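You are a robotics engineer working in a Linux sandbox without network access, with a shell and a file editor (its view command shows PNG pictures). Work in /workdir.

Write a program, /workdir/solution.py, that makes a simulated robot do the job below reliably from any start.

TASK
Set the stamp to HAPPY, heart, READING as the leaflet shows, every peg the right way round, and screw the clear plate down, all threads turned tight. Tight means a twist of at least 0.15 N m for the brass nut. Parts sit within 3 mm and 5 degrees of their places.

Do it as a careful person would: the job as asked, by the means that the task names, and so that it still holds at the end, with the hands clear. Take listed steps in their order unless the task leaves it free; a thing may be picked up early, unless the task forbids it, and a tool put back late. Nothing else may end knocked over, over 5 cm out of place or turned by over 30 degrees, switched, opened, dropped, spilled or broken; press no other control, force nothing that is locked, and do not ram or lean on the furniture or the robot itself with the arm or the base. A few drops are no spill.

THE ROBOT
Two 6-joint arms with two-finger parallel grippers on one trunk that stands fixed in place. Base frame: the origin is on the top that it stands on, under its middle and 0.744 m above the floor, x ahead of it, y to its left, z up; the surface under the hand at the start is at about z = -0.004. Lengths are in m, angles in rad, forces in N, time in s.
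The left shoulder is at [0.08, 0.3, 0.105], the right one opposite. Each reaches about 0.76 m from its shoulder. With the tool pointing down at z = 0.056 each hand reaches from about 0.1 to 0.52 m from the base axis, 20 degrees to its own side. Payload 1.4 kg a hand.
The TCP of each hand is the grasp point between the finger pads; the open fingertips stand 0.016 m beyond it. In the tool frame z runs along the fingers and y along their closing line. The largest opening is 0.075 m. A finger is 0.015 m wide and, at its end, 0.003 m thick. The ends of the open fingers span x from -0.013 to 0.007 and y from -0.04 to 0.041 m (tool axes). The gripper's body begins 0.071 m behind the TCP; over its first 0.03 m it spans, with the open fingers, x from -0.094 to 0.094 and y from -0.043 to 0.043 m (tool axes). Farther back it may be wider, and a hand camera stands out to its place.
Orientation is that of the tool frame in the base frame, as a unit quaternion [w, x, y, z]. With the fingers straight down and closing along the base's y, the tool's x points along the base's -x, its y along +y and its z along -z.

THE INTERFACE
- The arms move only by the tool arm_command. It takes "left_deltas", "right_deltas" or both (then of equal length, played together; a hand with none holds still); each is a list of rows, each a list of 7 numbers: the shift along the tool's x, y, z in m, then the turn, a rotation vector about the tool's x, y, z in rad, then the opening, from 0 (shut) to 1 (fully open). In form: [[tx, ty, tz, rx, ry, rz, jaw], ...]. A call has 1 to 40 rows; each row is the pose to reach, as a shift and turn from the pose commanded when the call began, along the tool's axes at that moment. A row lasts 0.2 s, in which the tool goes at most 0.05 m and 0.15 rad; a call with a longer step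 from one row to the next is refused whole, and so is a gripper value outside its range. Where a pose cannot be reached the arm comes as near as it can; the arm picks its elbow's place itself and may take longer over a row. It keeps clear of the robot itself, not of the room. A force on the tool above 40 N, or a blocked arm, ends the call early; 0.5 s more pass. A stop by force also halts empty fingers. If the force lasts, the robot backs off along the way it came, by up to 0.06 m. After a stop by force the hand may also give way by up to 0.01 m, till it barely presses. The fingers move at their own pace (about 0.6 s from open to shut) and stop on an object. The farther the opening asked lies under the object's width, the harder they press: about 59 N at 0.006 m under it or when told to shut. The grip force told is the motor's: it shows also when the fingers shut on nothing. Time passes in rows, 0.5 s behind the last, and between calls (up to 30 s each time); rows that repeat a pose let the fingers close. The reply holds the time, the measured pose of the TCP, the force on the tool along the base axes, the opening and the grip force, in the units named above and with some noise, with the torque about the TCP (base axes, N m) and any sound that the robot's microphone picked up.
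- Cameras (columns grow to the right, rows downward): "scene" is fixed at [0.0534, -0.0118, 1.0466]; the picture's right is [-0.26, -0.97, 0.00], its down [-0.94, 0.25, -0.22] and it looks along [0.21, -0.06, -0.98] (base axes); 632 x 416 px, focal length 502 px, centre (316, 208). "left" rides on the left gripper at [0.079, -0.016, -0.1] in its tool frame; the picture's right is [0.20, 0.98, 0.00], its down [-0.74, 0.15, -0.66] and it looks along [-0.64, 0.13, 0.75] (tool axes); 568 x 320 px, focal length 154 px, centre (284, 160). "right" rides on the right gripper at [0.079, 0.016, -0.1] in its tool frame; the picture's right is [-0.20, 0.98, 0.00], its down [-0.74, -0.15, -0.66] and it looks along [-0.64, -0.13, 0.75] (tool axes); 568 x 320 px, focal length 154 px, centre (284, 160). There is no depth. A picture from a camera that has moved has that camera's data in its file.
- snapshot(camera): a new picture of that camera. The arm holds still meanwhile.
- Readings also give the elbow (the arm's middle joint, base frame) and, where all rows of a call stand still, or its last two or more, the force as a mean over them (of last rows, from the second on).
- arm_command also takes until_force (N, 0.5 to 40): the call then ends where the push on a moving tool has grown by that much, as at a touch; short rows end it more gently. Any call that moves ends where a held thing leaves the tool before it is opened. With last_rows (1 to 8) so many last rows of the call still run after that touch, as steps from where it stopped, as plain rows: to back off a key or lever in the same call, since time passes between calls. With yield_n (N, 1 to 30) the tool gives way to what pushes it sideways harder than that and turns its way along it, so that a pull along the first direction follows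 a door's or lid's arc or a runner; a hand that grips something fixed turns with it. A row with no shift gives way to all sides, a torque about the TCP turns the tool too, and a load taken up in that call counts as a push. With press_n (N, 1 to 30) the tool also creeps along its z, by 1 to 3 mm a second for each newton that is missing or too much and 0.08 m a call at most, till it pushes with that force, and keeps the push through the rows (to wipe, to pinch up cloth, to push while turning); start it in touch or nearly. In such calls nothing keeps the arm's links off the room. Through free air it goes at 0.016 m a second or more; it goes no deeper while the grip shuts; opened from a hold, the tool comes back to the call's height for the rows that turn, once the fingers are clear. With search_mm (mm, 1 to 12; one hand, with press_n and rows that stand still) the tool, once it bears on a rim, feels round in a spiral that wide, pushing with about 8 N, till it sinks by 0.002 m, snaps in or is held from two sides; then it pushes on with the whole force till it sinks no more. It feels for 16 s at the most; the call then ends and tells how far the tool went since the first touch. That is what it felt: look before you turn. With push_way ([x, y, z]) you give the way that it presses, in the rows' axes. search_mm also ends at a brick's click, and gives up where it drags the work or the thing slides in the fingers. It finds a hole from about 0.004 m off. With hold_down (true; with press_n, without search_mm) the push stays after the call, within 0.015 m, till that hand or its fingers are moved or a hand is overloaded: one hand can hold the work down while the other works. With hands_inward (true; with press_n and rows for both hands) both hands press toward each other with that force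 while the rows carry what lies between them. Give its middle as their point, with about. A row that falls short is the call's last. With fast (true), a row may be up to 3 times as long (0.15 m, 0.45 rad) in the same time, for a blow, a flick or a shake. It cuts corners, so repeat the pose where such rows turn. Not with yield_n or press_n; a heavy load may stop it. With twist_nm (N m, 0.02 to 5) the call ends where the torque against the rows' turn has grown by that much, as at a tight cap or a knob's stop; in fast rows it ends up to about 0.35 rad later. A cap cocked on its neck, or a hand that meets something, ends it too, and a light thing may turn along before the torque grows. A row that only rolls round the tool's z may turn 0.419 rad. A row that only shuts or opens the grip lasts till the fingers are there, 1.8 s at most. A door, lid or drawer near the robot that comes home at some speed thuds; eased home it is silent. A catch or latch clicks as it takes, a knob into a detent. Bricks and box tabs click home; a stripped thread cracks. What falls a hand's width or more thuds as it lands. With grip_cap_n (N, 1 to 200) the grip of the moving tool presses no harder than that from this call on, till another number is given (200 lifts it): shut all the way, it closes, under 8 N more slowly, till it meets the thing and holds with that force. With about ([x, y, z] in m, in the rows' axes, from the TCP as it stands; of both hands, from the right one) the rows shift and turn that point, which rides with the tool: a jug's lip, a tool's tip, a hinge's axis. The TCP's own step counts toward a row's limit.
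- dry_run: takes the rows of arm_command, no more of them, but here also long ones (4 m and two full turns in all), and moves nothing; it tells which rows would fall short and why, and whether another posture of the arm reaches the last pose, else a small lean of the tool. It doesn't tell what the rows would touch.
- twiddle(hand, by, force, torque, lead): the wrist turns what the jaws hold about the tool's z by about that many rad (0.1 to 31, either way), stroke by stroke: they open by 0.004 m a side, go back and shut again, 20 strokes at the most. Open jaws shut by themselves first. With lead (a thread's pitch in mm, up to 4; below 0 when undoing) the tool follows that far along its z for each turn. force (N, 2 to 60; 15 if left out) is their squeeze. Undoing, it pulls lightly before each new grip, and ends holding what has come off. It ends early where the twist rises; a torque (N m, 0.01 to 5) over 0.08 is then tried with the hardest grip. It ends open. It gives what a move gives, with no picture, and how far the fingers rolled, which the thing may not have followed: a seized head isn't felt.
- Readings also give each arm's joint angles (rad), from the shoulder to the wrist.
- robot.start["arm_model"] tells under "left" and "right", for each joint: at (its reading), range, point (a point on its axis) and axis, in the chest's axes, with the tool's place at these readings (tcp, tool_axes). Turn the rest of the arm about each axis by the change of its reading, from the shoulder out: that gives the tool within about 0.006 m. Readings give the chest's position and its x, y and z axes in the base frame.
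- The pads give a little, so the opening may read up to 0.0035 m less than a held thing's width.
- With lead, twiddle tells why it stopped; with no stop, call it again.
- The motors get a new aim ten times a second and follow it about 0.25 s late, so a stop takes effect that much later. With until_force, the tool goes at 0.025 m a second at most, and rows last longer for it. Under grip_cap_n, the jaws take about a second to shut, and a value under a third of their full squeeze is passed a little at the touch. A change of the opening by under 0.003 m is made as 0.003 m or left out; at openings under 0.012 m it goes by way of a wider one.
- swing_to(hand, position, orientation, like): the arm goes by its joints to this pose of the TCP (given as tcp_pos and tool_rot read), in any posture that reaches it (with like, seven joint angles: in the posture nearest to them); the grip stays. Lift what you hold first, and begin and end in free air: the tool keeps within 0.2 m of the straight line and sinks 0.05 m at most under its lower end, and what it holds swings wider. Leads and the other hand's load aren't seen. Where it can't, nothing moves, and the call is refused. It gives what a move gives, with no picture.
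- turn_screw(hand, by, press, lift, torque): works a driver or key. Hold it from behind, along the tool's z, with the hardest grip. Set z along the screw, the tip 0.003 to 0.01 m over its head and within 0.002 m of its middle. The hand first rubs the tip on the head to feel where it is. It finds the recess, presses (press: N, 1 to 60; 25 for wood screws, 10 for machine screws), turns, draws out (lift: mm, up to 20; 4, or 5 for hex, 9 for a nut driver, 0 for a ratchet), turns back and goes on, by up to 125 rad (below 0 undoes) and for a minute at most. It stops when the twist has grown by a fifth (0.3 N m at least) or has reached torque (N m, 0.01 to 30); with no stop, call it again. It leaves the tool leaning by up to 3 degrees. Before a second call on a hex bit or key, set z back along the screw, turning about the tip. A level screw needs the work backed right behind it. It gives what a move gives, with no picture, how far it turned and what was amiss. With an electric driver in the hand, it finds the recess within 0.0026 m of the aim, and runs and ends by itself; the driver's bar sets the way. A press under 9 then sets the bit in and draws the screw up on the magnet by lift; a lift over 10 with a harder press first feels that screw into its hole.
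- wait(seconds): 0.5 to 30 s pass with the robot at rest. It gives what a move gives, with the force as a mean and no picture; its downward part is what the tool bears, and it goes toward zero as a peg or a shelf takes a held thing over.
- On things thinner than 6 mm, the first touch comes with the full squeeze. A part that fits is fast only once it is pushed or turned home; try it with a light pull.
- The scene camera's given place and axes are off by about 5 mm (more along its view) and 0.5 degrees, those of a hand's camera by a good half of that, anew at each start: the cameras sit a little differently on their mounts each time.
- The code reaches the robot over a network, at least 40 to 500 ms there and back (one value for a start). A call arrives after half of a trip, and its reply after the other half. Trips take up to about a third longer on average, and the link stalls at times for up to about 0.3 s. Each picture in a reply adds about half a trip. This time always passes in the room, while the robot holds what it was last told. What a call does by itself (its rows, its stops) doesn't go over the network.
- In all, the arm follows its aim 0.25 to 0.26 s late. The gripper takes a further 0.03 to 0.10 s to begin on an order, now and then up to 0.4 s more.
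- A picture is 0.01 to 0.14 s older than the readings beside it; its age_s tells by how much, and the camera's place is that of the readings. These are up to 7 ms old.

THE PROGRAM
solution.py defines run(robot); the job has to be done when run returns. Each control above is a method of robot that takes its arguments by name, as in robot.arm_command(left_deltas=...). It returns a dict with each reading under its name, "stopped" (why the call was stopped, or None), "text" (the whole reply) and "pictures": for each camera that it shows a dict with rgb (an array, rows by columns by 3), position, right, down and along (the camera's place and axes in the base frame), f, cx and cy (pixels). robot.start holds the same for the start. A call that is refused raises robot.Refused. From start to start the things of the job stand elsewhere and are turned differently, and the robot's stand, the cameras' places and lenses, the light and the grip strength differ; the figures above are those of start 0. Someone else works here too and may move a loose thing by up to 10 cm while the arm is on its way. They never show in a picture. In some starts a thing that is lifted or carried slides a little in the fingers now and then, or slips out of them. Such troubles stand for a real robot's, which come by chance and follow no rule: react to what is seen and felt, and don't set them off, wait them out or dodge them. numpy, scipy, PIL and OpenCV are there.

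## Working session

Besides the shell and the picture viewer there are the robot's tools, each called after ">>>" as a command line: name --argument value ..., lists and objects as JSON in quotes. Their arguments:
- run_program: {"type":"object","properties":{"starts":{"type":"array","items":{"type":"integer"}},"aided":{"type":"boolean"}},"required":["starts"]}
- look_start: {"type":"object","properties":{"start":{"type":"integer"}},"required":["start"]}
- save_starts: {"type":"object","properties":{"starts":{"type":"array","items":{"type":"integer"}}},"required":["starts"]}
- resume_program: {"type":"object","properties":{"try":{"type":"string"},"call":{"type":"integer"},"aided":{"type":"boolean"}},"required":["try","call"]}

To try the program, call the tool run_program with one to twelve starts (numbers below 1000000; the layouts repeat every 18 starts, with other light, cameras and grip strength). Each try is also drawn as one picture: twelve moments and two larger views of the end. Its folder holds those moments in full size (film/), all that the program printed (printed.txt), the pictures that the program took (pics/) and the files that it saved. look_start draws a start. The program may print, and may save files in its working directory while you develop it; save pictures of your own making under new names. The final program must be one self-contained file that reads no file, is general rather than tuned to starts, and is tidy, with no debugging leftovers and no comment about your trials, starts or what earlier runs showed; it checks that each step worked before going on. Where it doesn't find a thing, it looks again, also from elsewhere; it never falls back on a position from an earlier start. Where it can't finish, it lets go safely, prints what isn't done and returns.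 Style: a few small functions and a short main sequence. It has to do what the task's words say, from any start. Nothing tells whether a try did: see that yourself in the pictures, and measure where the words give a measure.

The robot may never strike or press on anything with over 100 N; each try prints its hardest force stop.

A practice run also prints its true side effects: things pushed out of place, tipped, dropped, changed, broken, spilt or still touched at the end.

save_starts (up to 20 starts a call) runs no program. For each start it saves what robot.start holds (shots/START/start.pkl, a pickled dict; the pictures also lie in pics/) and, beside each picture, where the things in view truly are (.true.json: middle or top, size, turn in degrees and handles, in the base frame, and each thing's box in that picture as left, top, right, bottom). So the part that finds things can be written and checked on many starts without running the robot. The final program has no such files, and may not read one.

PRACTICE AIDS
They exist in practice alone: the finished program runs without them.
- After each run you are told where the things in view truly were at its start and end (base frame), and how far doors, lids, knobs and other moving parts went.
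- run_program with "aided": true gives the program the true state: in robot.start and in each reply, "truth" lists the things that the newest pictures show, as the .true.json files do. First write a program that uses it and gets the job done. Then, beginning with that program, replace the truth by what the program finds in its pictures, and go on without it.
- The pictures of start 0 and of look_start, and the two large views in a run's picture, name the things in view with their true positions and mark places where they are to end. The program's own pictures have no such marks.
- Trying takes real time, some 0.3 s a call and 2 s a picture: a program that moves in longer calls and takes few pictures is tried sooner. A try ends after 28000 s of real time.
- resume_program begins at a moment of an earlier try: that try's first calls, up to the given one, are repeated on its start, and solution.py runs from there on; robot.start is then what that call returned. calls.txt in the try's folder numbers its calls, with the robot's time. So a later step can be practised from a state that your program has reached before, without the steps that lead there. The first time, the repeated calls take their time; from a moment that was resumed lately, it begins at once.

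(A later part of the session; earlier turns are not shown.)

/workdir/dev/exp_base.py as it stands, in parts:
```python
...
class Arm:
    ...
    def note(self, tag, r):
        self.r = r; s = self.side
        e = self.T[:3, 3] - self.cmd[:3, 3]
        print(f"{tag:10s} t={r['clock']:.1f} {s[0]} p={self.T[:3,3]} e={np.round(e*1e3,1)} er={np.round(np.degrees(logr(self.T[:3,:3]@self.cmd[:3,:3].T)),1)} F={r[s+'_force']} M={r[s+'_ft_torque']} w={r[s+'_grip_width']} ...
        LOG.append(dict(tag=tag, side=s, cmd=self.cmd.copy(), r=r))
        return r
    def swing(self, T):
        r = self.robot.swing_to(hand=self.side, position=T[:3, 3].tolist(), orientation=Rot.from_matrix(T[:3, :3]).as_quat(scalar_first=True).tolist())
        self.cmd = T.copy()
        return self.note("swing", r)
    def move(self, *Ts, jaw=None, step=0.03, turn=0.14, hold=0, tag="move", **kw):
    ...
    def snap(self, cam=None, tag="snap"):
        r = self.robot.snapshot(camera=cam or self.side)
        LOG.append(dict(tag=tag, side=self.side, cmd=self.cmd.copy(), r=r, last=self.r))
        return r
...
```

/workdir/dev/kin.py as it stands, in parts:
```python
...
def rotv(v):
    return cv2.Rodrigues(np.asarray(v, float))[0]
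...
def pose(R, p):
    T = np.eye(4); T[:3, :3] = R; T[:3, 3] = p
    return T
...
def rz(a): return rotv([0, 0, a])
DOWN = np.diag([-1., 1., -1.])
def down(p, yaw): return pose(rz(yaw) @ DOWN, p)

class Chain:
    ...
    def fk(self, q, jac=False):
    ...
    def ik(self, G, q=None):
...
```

View /workdir/v/a.png

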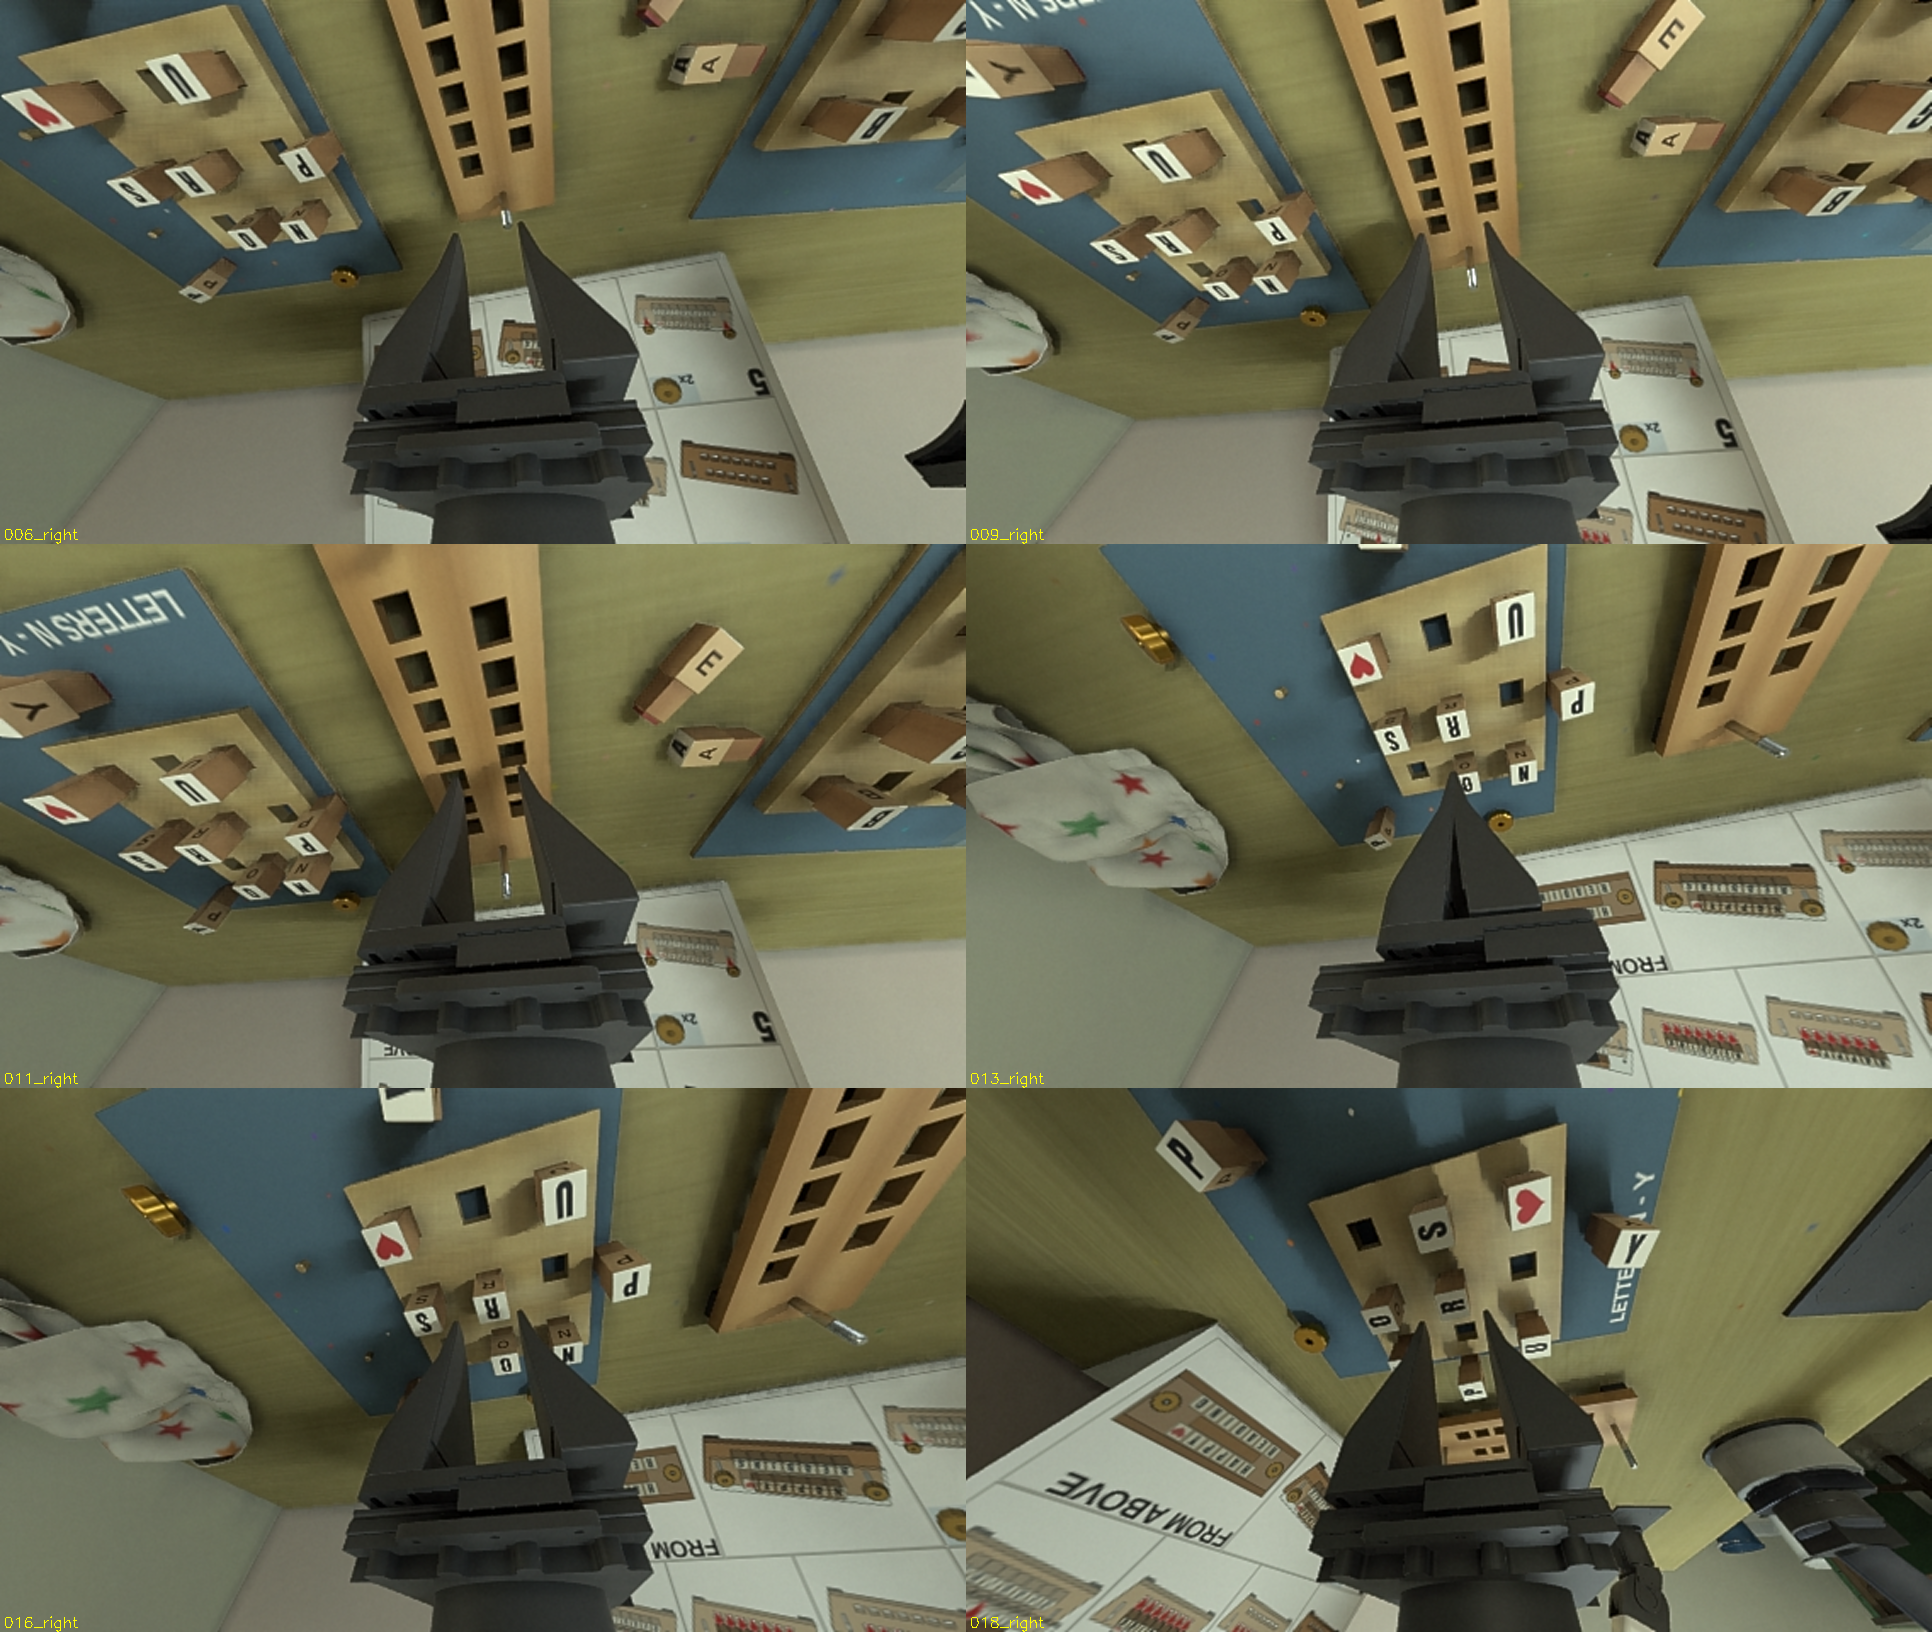

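View /workdir/v/b.png

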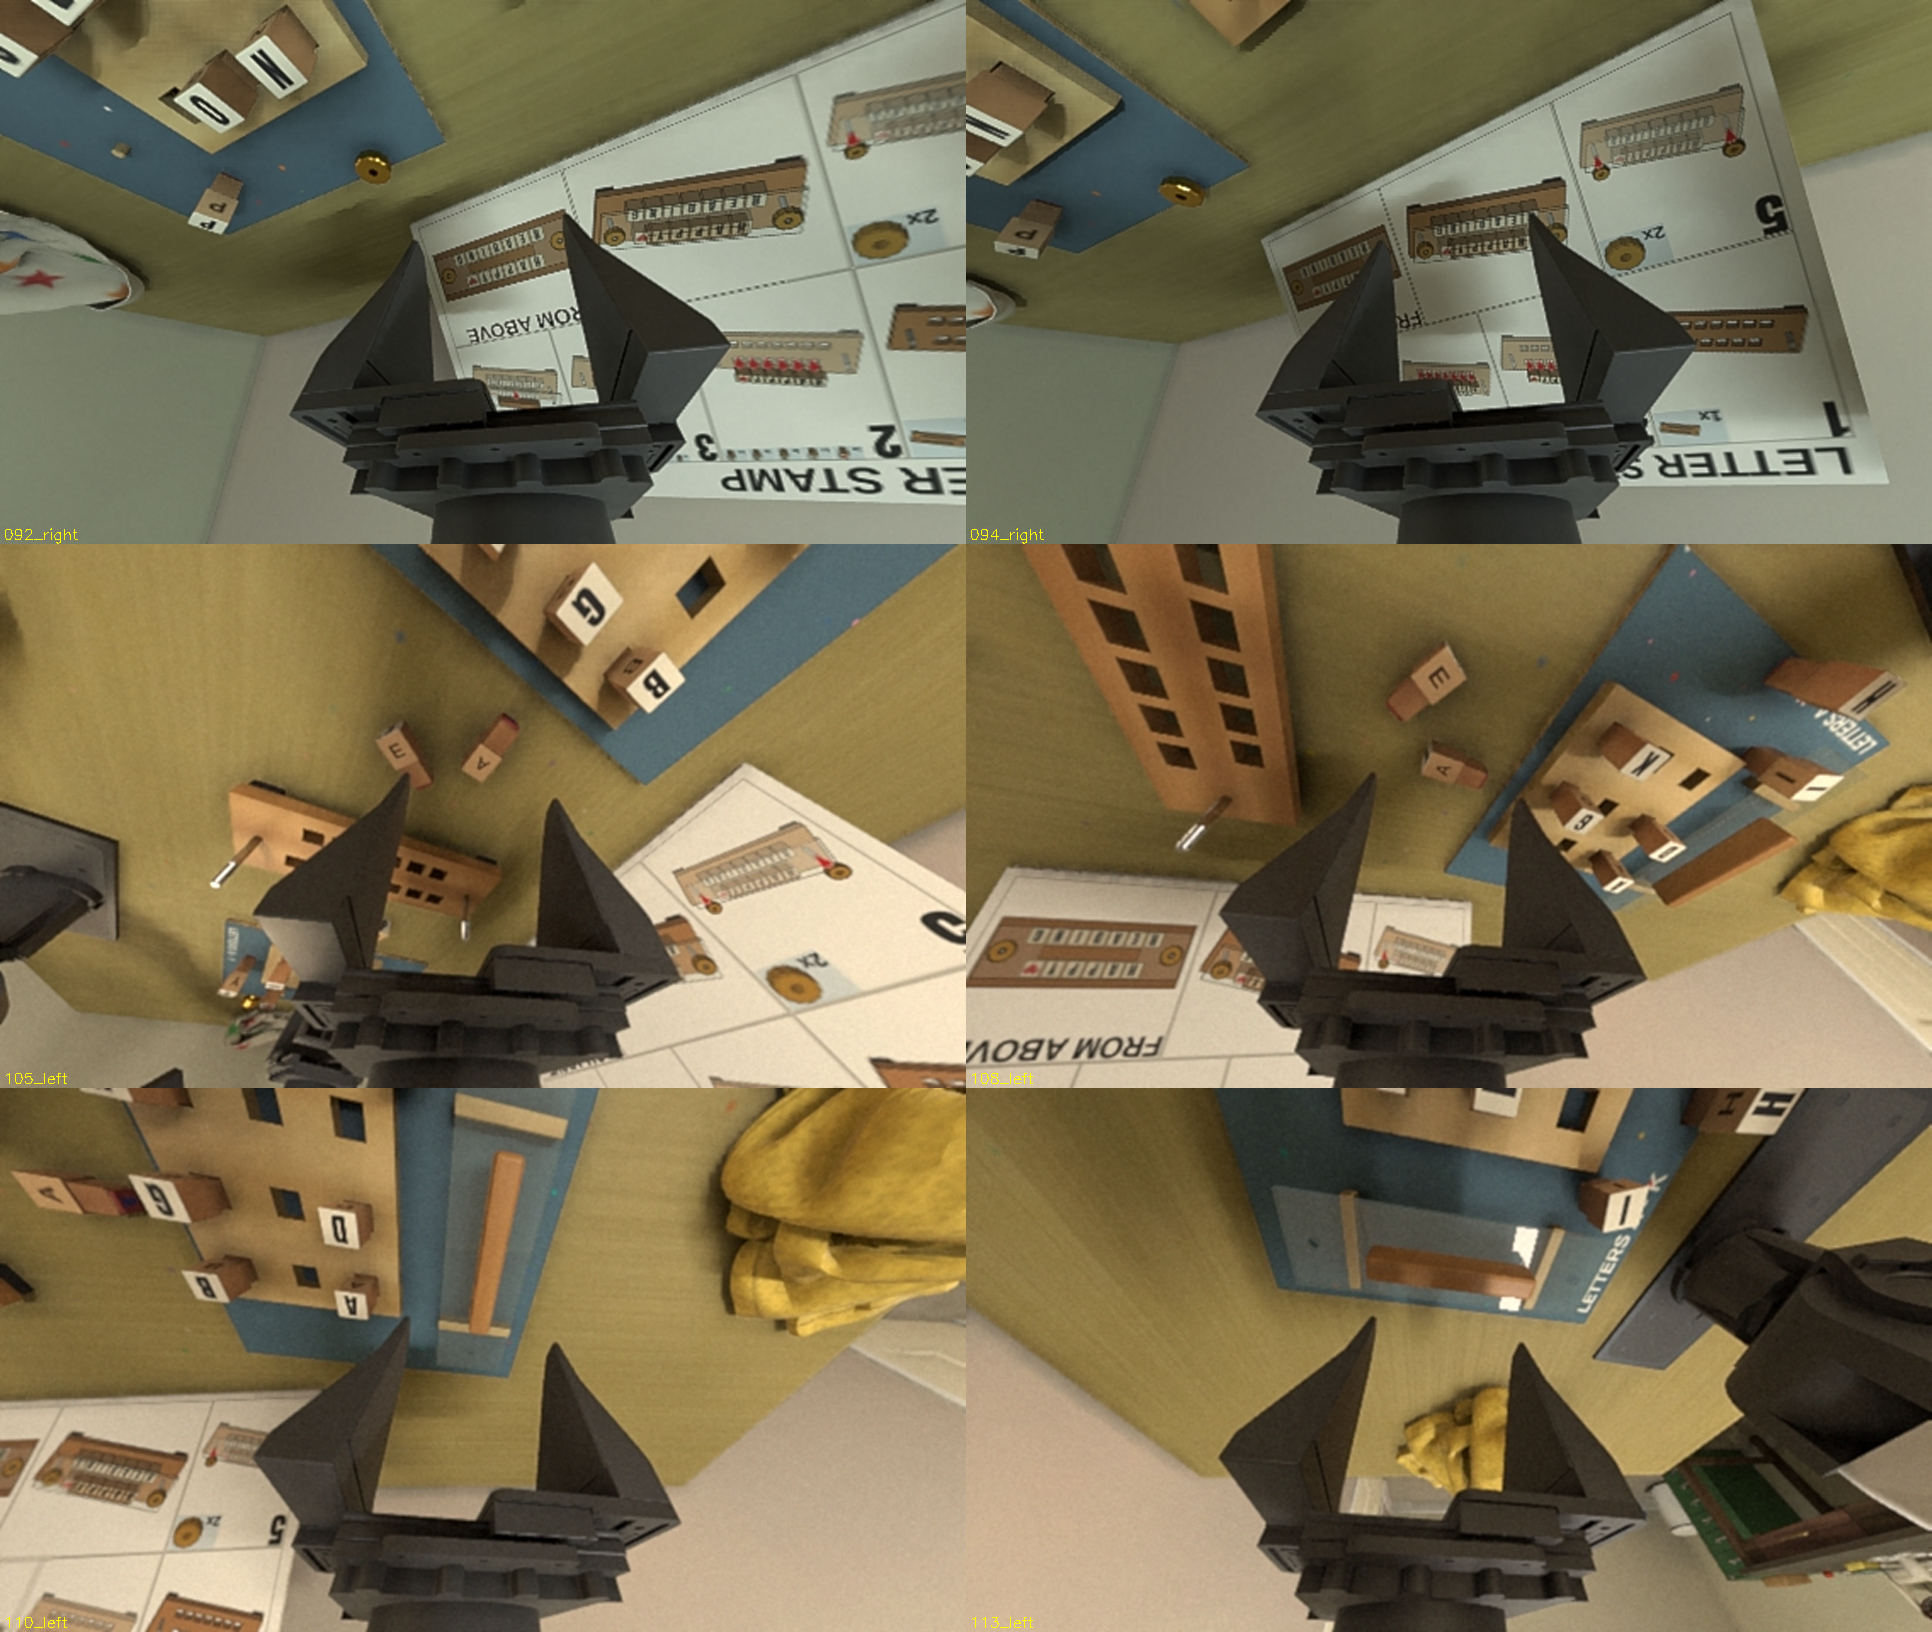

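>>> save_starts --starts '[18,19,20,21,22,23,24,25,26,27,28,29,30,31,32,33,34,35]'

```text
shots/18: start.pkl, pics/000_scene.true.json, pics/000_right.true.json, pics/000_left.true.json
shots/19: start.pkl, pics/000_scene.true.json, pics/000_right.true.json, pics/000_left.true.json
shots/20: start.pkl, pics/000_scene.true.json, pics/000_right.true.json, pics/000_left.true.json
shots/21: start.pkl, pics/000_scene.true.json, pics/000_right.true.json, pics/000_left.true.json
shots/22: start.pkl, pics/000_scene.true.json, pics/000_right.true.json, pics/000_left.true.json
shots/23: start.pkl, pics/000_scene.true.json, pics/000_right.true.json, pics/000_left.true.json
shots/24: start.pkl, pics/000_scene.true.json, pics/000_right.true.json, pics/000_left.true.json
shots/25: start.pkl, pics/000_scene.true.json, pics/000_right.true.json, pics/000_left.true.json
shots/26: start.pkl, pics/000_scene.true.json, pics/000_right.true.json, pics/000_left.true.json
shots/27: start.pkl, pics/000_scene.true.json, pics/000_right.true.json, pics/000_left.true.json
shots/28: start.pkl, pics/000_scene.true.json, pics/000_right.true.json, pics/000_left.true.json
shots/29: start.pkl, pics/000_scene.true.json, pics/000_right.true.json, pics/000_left.true.json
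shots/30: start.pkl, pics/000_scene.true.json, pics/000_right.true.json, pics/000_left.true.json
shots/31: start.pkl, pics/000_scene.true.json, pics/000_right.true.json, pics/000_left.true.json
shots/32: start.pkl, pics/000_scene.true.json, pics/000_right.true.json, pics/000_left.true.json
shots/33: start.pkl, pics/000_scene.true.json, pics/000_right.true.json, pics/000_left.true.json
shots/34: start.pkl, pics/000_scene.true.json, pics/000_right.true.json, pics/000_left.true.json
shots/35: start.pkl, pics/000_scene.true.json, pics/000_right.true.json, pics/000_left.true.json
```

```bash
cd /workdir; find / -iname "*.ttf" -o -iname "*.otf" 2>/dev/null | head; python3 -c "import torch" ; python3 -c "import matplotlib"; which gcc g++; python3 -c "
import json,pickle,numpy as np
for i in (0,18,6,24,8,26):
    T={}
    for c in ('scene','left','right'):
        for t in json.load(open(f'shots/{i}/pics/000_{c}.true.json'))['things']:
            T[(t['name'],tuple(t['centre']))]=t
    print(i,' '.join('%s%s/%d/%d'%(t['name'].split()[-2][:2],t['centre'][:2],t['yaw'],t['tilt']) for t in T.values()).replace(', ',','), list(T.values())[0]['size'])
"
cat > dev/e2.py <<'E'
def main(robot):
    rng = np.random.default_rng(1)
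    for side, sg in (("left", 1), ("right", -1)):
        A = Arm(robot, side)
        c = A.chain
        A.swing(down([0.38, 0.3 * sg, 0.13], 0))
        n = 0
        q0 = c.ik(A.cmd)
        while n < 36:
            tgt = np.array([rng.uniform(0.22, 0.38), sg * rng.uniform(0.03, 0.32), 0.03])
            az = np.arctan2(tgt[1] - 0.3 * sg, tgt[0] - 0.06)
            yaw = az + rng.uniform(-1.9, 1.9)
            tilt = rng.normal(0, 0.22, 2) * (n % 2)
            Rm = rotv([*tilt, 0]) @ rz(yaw) @ DOWN
            p = tgt + rz(yaw) @ [0.02, 0, 0]; p[2] = rng.uniform(0.1, 0.14)
            T = pose(Rm, p)
            q = c.ik(T)
            if q is None or not ((q > c.lo + 0.04) & (q < c.hi - 0.04)).all(): continue
            path = [c.fk(q0 + (q - q0) * k) for k in np.linspace(0, 1, 9)[1:]]
            if min(P[2, 3] for P in path) < 0.095: continue
            A.move(*path, step=0.045, turn=0.148, jaw=[1, 0.4, 0.0, 0.7][n % 4] if n < 8 else 1); A.snap(); n += 1; q0 = q
        q = c.ik(down([0.25, 0.5 * sg, 0.14], 0.8 * sg))
        A.move(*[c.fk(q0 + (q - q0) * k) for k in np.linspace(0, 1, 9)[1:]], step=0.045, turn=0.148)
    A.snap("scene")
E
cat dev/kin.py dev/exp_base.py dev/e2.py | sed 's/^        print(f"{tag/        if r["stopped"] or np.abs(e).max()>0.012: print(f"{tag/' > solution.py
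```

```text
0 st[0.287,-0.06]/13/0 a[0.314,0.251]/-86/0 a[0.295,0.087]/-176/90 d[0.269,0.248]/-86/0 e[0.257,0.045]/-117/90 g[0.274,0.165]/-86/0 h[0.156,0.23]/-80/0 i[0.191,0.277]/23/0 n[0.388,-0.192]/-81/0 p[0.456,-0.317]/-155/0 p[0.34,-0.166]/-76/0 r[0.35,-0.24]/-81/0 y[0.26,-0.265]/176/0 he[0.312,-0.288]/-81/0 pr[0.268,0.332]/4/0 br[0.469,-0.199]/0/0 [0.214, 0.079, 0.067]
18 st[0.287,-0.06]/13/0 a[0.314,0.251]/-86/0 a[0.295,0.087]/-176/90 d[0.269,0.248]/-86/0 e[0.257,0.045]/-117/90 i[0.191,0.277]/23/0 n[0.388,-0.192]/-81/0 p[0.456,-0.317]/-155/0 p[0.34,-0.166]/-76/0 r[0.35,-0.24]/-81/0 y[0.26,-0.265]/176/0 he[0.312,-0.288]/-81/0 pr[0.268,0.332]/4/0 br[0.469,-0.199]/0/0 br[0.296,-0.429]/-127/36 s[0.357,-0.281]/-81/0 [0.214, 0.079, 0.067]
6 st[0.394,-0.293]/160/0 a[0.368,-0.035]/-79/0 a[0.376,-0.075]/-79/0 d[0.324,-0.044]/-79/0 e[0.36,-0.194]/72/90 g[0.34,-0.124]/-79/0 h[0.236,-0.037]/48/0 i[0.289,-0.093]/-79/0 n[0.447,-0.427]/103/90 p[0.486,-0.571]/-75/0 p[0.422,-0.503]/-75/0 r[0.432,-0.543]/-75/0 y[0.344,-0.572]/-99/0 he[0.289,-0.587]/172/90 pr[0.313,0.038]/11/0 br[0.538,-0.515]/-122/0 [0.209, 0.077, 0.065]
24 st[0.394,-0.293]/160/0 a[0.368,-0.035]/-79/0 a[0.376,-0.075]/-79/0 d[0.324,-0.044]/-79/0 e[0.36,-0.194]/72/90 g[0.34,-0.124]/-79/0 h[0.236,-0.037]/48/0 i[0.289,-0.093]/-79/0 n[0.447,-0.427]/103/90 p[0.486,-0.571]/-75/0 p[0.422,-0.503]/-75/0 r[0.432,-0.543]/-75/0 y[0.344,-0.572]/-99/0 he[0.289,-0.587]/172/90 pr[0.313,0.038]/11/0 br[0.538,-0.515]/-122/0 [0.209, 0.077, 0.065]
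8 st[0.386,0.05]/-177/0 a[0.45,0.249]/-107/0 a[0.438,0.21]/-107/0 d[0.407,0.262]/-107/0 e[0.396,0.223]/-107/0 g[0.396,0.118]/71/90 h[0.291,0.291]/-54/0 i[0.292,0.247]/-114/0 n[0.394,-0.189]/-145/0 p[0.331,-0.281]/-107/0 p[0.312,-0.191]/-107/0 r[0.3,-0.23]/-107/0 y[0.212,-0.072]/75/0 he[0.215,-0.204]/118/0 pr[0.492,0.35]/-39/6 br[0.327,-0.341]/-10/0 [0.208, 0.077, 0.065]
26 st[0.386,0.05]/-177/0 a[0.45,0.249]/-107/0 a[0.438,0.21]/-107/0 d[0.407,0.262]/-107/0 e[0.396,0.223]/-107/0 g[0.396,0.118]/71/90 h[0.291,0.291]/-54/0 i[0.292,0.247]/-114/0 n[0.394,-0.189]/-145/0 p[0.331,-0.281]/-107/0 p[0.312,-0.191]/-107/0 r[0.3,-0.23]/-107/0 y[0.212,-0.072]/75/0 he[0.215,-0.204]/118/0 pr[0.492,0.35]/-39/6 br[0.327,-0.341]/-10/0 [0.208, 0.077, 0.065]
Traceback (most recent call last):
  File "<string>", line 1, in <module>
    import torch
ModuleNotFoundError: No module named 'torch'
Traceback (most recent call last):
  File "<string>", line 1, in <module>
    import matplotlib
ModuleNotFoundError: No module named 'matplotlib'
which: no gcc in (/usr/local/sbin:/usr/local/bin:/usr/sbin:/usr/bin:/sbin:/bin)
which: no g++ in (/usr/local/sbin:/usr/local/bin:/usr/sbin:/usr/bin:/sbin:/bin)
```

>>> run_program --starts '[0,4,16,8]' --aided true

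```text
start 0: the program ran to its end; ended at 275 s after 149 calls; force stops 0; side effects: none; picture: runs/004_start0/film.png
truly, at the start (base frame, m): stamp holder middle [0.287, -0.06, 0.029], turned 13.0 degrees; letter a peg middle [0.314, 0.251, 0.024], turned -86.0 degrees; letter a peg middle [0.295, 0.087, 0.005], turned -176.0 degrees; letter d peg middle [0.269, 0.248, 0.024], turned -86.0 degrees; letter e peg middle [0.257, 0.045, 0.005], turned -117.0 degrees; letter g peg middle [0.274, 0.165, 0.024], turned -86.0 degrees; letter h peg middle [0.156, 0.23, 0.024], turned -80.0 degrees; letter i peg middle [0.191, 0.277, 0.024], turned 23.0 degrees; letter n peg middle [0.388, -0.192, 0.024], turned -81.0 degrees; letter p peg middle [0.456, -0.317, 0.024], turned -155.0 degrees; letter p peg middle [0.34, -0.166, 0.024], turned -76.0 degrees; letter r peg middle [0.35, -0.24, 0.024], turned -81.0 degrees; letter y peg middle [0.26, -0.265, 0.024], turned 176.0 degrees; heart peg middle [0.312, -0.288, 0.024], turned -81.0 degrees; press plate middle [0.268, 0.332, 0.03], turned 4.0 degrees; brass nut middle [0.469, -0.199, 0.009], turned 0.0 degrees
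truly, at the end (base frame, m): stamp holder middle [0.287, -0.06, 0.029], turned 13.0 degrees; letter a peg middle [0.314, 0.251, 0.024], turned -86.0 degrees; letter a peg middle [0.295, 0.087, 0.005], turned -176.0 degrees; letter d peg middle [0.269, 0.248, 0.024], turned -86.0 degrees; letter e peg middle [0.257, 0.045, 0.005], turned -117.0 degrees; letter g peg middle [0.274, 0.165, 0.024], turned -86.0 degrees; letter h peg middle [0.156, 0.23, 0.024], turned -80.0 degrees; letter i peg middle [0.191, 0.277, 0.024], turned 23.0 degrees; letter n peg middle [0.388, -0.192, 0.024], turned -81.0 degrees; letter p peg middle [0.456, -0.317, 0.024], turned -155.0 degrees; letter p peg middle [0.34, -0.166, 0.024], turned -76.0 degrees; letter r peg middle [0.35, -0.24, 0.024], turned -81.0 degrees; letter y peg middle [0.26, -0.265, 0.024], turned 176.0 degrees; heart peg middle [0.312, -0.288, 0.024], turned -81.0 degrees; press plate middle [0.268, 0.332, 0.03], turned 4.0 degrees; brass nut middle [0.469, -0.199, 0.009], turned 0.0 degrees

start 4: the program ran to its end; ended at 264 s after 149 calls; force stops 0; side effects: none; picture: runs/004_start4/film.png
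truly, at the start (base frame, m): stamp holder middle [0.348, -0.043, 0.024], turned -160.0 degrees; letter a peg middle [0.379, 0.178, 0.019], turned -97.0 degrees; letter a peg middle [0.374, 0.141, 0.019], turned -97.0 degrees; letter d peg middle [0.338, 0.183, 0.019], turned -97.0 degrees; letter e peg middle [0.333, 0.146, 0.019], turned -97.0 degrees; letter g peg middle [0.311, 0.068, 0.013], turned 65.0 degrees; letter h peg middle [0.302, 0.223, 0.019], turned -137.0 degrees; letter i peg middle [0.264, 0.206, 0.019], turned 138.0 degrees; letter n peg middle [0.35, -0.229, 0.013], turned -148.0 degrees; letter p peg middle [0.327, -0.356, 0.019], turned -93.0 degrees; letter p peg middle [0.29, -0.28, 0.019], turned -93.0 degrees; letter r peg middle [0.288, -0.317, 0.019], turned -93.0 degrees; letter y peg middle [0.194, -0.204, 0.013], turned -93.0 degrees; heart peg middle [0.146, -0.309, 0.013], turned -142.0 degrees; press plate middle [0.389, 0.313, 0.012], turned -14.0 degrees; brass nut middle [0.375, -0.392, 0.006], turned -98.0 degrees
truly, at the end (base frame, m): stamp holder middle [0.348, -0.043, 0.024], turned -160.0 degrees; letter a peg middle [0.379, 0.178, 0.019], turned -97.0 degrees; letter a peg middle [0.374, 0.141, 0.019], turned -97.0 degrees; letter d peg middle [0.338, 0.183, 0.019], turned -97.0 degrees; letter e peg middle [0.333, 0.146, 0.019], turned -97.0 degrees; letter g peg middle [0.311, 0.068, 0.013], turned 65.0 degrees; letter h peg middle [0.302, 0.223, 0.019], turned -137.0 degrees; letter i peg middle [0.264, 0.206, 0.019], turned 138.0 degrees; letter n peg middle [0.35, -0.229, 0.013], turned -148.0 degrees; letter p peg middle [0.327, -0.356, 0.019], turned -93.0 degrees; letter p peg middle [0.29, -0.28, 0.019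], turned -93.0 degrees; letter r peg middle [0.288, -0.317, 0.019], turned -93.0 degrees; letter y peg middle [0.194, -0.204, 0.013], turned -93.0 degrees; heart peg middle [0.146, -0.309, 0.013], turned -142.0 degrees; press plate middle [0.389, 0.313, 0.012], turned -14.0 degrees; brass nut middle [0.178, -0.387, 0.006], turned -97.0 degrees

start 16: the program ran to its end; ended at 287 s after 149 calls; force stops 0; side effects: none; picture: runs/004_start16/film.png
truly, at the start (base frame, m): stamp holder middle [0.349, 0.054, 0.03], turned 135.0 degrees; letter a peg middle [0.418, 0.282, 0.025], turned -100.0 degrees; letter a peg middle [0.412, 0.245, 0.025], turned -100.0 degrees; letter d peg middle [0.377, 0.289, 0.025], turned -100.0 degrees; letter e peg middle [0.371, 0.252, 0.025], turned -100.0 degrees; letter g peg middle [0.345, 0.171, 0.019], turned 175.0 degrees; letter h peg middle [0.292, 0.315, 0.025], turned -45.0 degrees; letter i peg middle [0.33, 0.259, 0.025], turned -100.0 degrees; letter n peg middle [0.347, -0.105, 0.008], turned -31.0 degrees; letter p peg middle [0.357, -0.228, 0.025], turned -151.0 degrees; letter p peg middle [0.292, -0.16, 0.025], turned -103.0 degrees; letter r peg middle [0.283, -0.196, 0.025], turned -103.0 degrees; letter y peg middle [0.211, -0.155, 0.025], turned -166.0 degrees; heart peg middle [0.172, -0.196, 0.025], turned -135.0 degrees; press plate middle [0.374, 0.4, 0.028], turned 14.0 degrees; brass nut middle [0.258, -0.323, 0.012], turned 78.0 degrees
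truly, at the end (base frame, m): stamp holder middle [0.349, 0.054, 0.03], turned 135.0 degrees; letter a peg middle [0.418, 0.282, 0.025], turned -100.0 degrees; letter a peg middle [0.412, 0.245, 0.025], turned -100.0 degrees; letter d peg middle [0.377, 0.289, 0.025], turned -100.0 degrees; letter e peg middle [0.371, 0.252, 0.025], turned -100.0 degrees; letter g peg middle [0.345, 0.171, 0.019], turned 175.0 degrees; letter h peg middle [0.292, 0.315, 0.025], turned -45.0 degrees; letter i peg middle [0.33, 0.259, 0.025], turned -100.0 degrees; letter n peg middle [0.347, -0.105, 0.008], turned -31.0 degrees; letter p peg middle [0.292, -0.16, 0.025], turned -103.0 degrees; letter r peg middle [0.283, -0.196, 0.025], turned -103.0 degrees; letter y peg middle [0.211, -0.155, 0.025], turned -166.0 degrees; heart peg middle [0.172, -0.196, 0.025], turned -135.0 degrees; press plate middle [0.374, 0.4, 0.028], turned 14.0 degrees; brass nut middle [0.258, -0.323, 0.012], turned 78.0 degrees; tea towel middle [0.23, -0.567, 0.017], its own corners [[0.108, -0.589, 0.001], [0.203, -0.556, 0.001], [0.296, -0.642, 0.001], [0.221, -0.461, 0.001]], 24% lying open

start 8: the program ran to its end; ended at 244 s after 149 calls; force stops 0; side effects: none; picture: runs/004_start8/film.png
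truly, at the start (base frame, m): stamp holder middle [0.386, 0.05, 0.024], turned -177.0 degrees; letter a peg middle [0.45, 0.249, 0.019], turned -107.0 degrees; letter a peg middle [0.438, 0.21, 0.019], turned -107.0 degrees; letter d peg middle [0.407, 0.262, 0.019], turned -107.0 degrees; letter e peg middle [0.396, 0.223, 0.019], turned -107.0 degrees; letter g peg middle [0.396, 0.118, 0.0], turned 71.0 degrees; letter h peg middle [0.291, 0.291, 0.019], turned -54.0 degrees; letter i peg middle [0.292, 0.247, 0.019], turned -114.0 degrees; letter n peg middle [0.394, -0.189, 0.019], turned -145.0 degrees; letter p peg middle [0.331, -0.281, 0.019], turned -107.0 degrees; letter p peg middle [0.312, -0.191, 0.019], turned -107.0 degrees; letter r peg middle [0.3, -0.23, 0.019], turned -107.0 degrees; letter y peg middle [0.212, -0.072, 0.013], turned 75.0 degrees; heart peg middle [0.215, -0.204, 0.019], turned 118.0 degrees; press plate middle [0.492, 0.35, 0.024], turned -39.0 degrees; brass nut middle [0.327, -0.341, 0.005], turned -10.0 degrees
truly, at the end (base frame, m): stamp holder middle [0.386, 0.05, 0.024], turned -177.0 degrees; letter a peg middle [0.45, 0.249, 0.019], turned -107.0 degrees; letter a peg middle [0.438, 0.21, 0.019], turned -107.0 degrees; letter d peg middle [0.407, 0.262, 0.019], turned -107.0 degrees; letter e peg middle [0.396, 0.223, 0.019], turned -107.0 degrees; letter g peg middle [0.396, 0.118, 0.0], turned 71.0 degrees; letter h peg middle [0.291, 0.291, 0.019], turned -54.0 degrees; letter i peg middle [0.292, 0.247, 0.019], turned -114.0 degrees; letter n peg middle [0.394, -0.189, 0.019], turned -145.0 degrees; letter p peg middle [0.331, -0.281, 0.019], turned -107.0 degrees; letter p peg middle [0.312, -0.191, 0.019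], turned -107.0 degrees; letter r peg middle [0.3, -0.23, 0.019], turned -107.0 degrees; letter y peg middle [0.212, -0.072, 0.013], turned 75.0 degrees; heart peg middle [0.215, -0.204, 0.019], turned 118.0 degrees; press plate middle [0.492, 0.35, 0.024], turned -39.0 degrees; brass nut middle [0.327, -0.341, 0.005], turned -10.0 degrees
```

```bash
ls /workdir/runs; du -sh /workdir/runs/*; df -h /workdir
```

```text
002_start0
004_start0
004_start16
004_start4
004_start8
22M	/workdir/runs/002_start0
66M	/workdir/runs/004_start0
66M	/workdir/runs/004_start16
67M	/workdir/runs/004_start4
67M	/workdir/runs/004_start8
Filesystem      Size  Used Avail Use% Mounted on
/dev/vda        252G  1.8G   80G   3% /
```

```bash
cd /workdir/dev; cat > data.py <<'E'
import pickle, json, glob, numpy as np, cv2
np.set_printoptions(precision=4, suppress=True, linewidth=200)
def load(run):
    start, log = pickle.load(open(f'/workdir/runs/{run}/log.pkl', 'rb'))
    out = []
    for e in log:
        for cam, p in (e['r'].get('pictures') or {}).items():
            out.append(dict(p, cam=cam, last=e.get('last'), truth=e['r'].get('truth'), cmd=e.get('cmd'), tag=e.get('tag')))
    return start, out
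def truth(layout):
    T = {}
    for s in (layout % 18, layout % 18 + 18):
        for f in glob.glob(f'/workdir/shots/{s}/pics/*.true.json'):
            for t in json.load(open(f))['things']:
                if not any(n == t['name'] and np.linalg.norm(np.array(c) - t['centre']) < 0.004 for n, c in T): T[(t['name'], tuple(t['centre']))] = t
    return list(T.values())
def tile(ims, cols):
    ims = list(ims)
    while len(ims) % cols: ims.append(ims[0] * 0)
    return np.vstack([np.hstack(ims[i:i + cols]) for i in range(0, len(ims), cols)])
def save(name, im):
    im = np.clip(im, 0, 255).astype(np.uint8)
    cv2.imwrite(f'/workdir/v/{name}.png', im[..., ::-1] if im.ndim == 3 else im)
E
cat > b1.py <<'E'
from data import *
pat=[]
for run in ('004_start0','004_start8'):
  start,P=load(run)
  for p in P[:-1]:
    w=cv2.resize(p['rgb'].min(2),None,fx=4,fy=4,interpolation=cv2.INTER_CUBIC)
    R=np.array([p['right'],p['down'],p['along']]).T
    m=cv2.morphologyEx((w>135).astype(np.uint8),cv2.MORPH_CLOSE,np.ones((9,9)))
    for c in cv2.findContours(m,cv2.RETR_EXTERNAL,cv2.CHAIN_APPROX_NONE)[0]:
        h=cv2.convexHull(c); a=cv2.contourArea(h)/16
        if not 300<a<2500 or h[:,0,1].min()<3 or h[:,0,0].min()<3 or h[:,0,0].max()>2265 or h[:,0,1].max()>500: continue
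        q=cv2.approxPolyN(h,4).reshape(-1,2).astype(np.float32)
        d=np.c_[(q/4-[284,160])/p['f'],np.ones(4)]@R.T; X=p['position']+d*((0.044-p['position'][2])/d[:,2])[:,None]
        L=np.linalg.norm(X-np.roll(X,1,0),axis=1)
        if L.min()<0.013 or L.max()>0.022: continue
        H=cv2.getPerspectiveTransform(q,np.float32([[20,20],[80,20],[80,80],[20,80]]))
        pat.append((a,cv2.warpPerspective(cv2.resize(p['rgb'],None,fx=4,fy=4,interpolation=cv2.INTER_CUBIC),H,(100,100))))
pat.sort(key=lambda t:-t[0]); print(len(pat))
save('a',tile([p for a,p in pat[:84]],14))
E
python3 b1.py
```

```text
161
```

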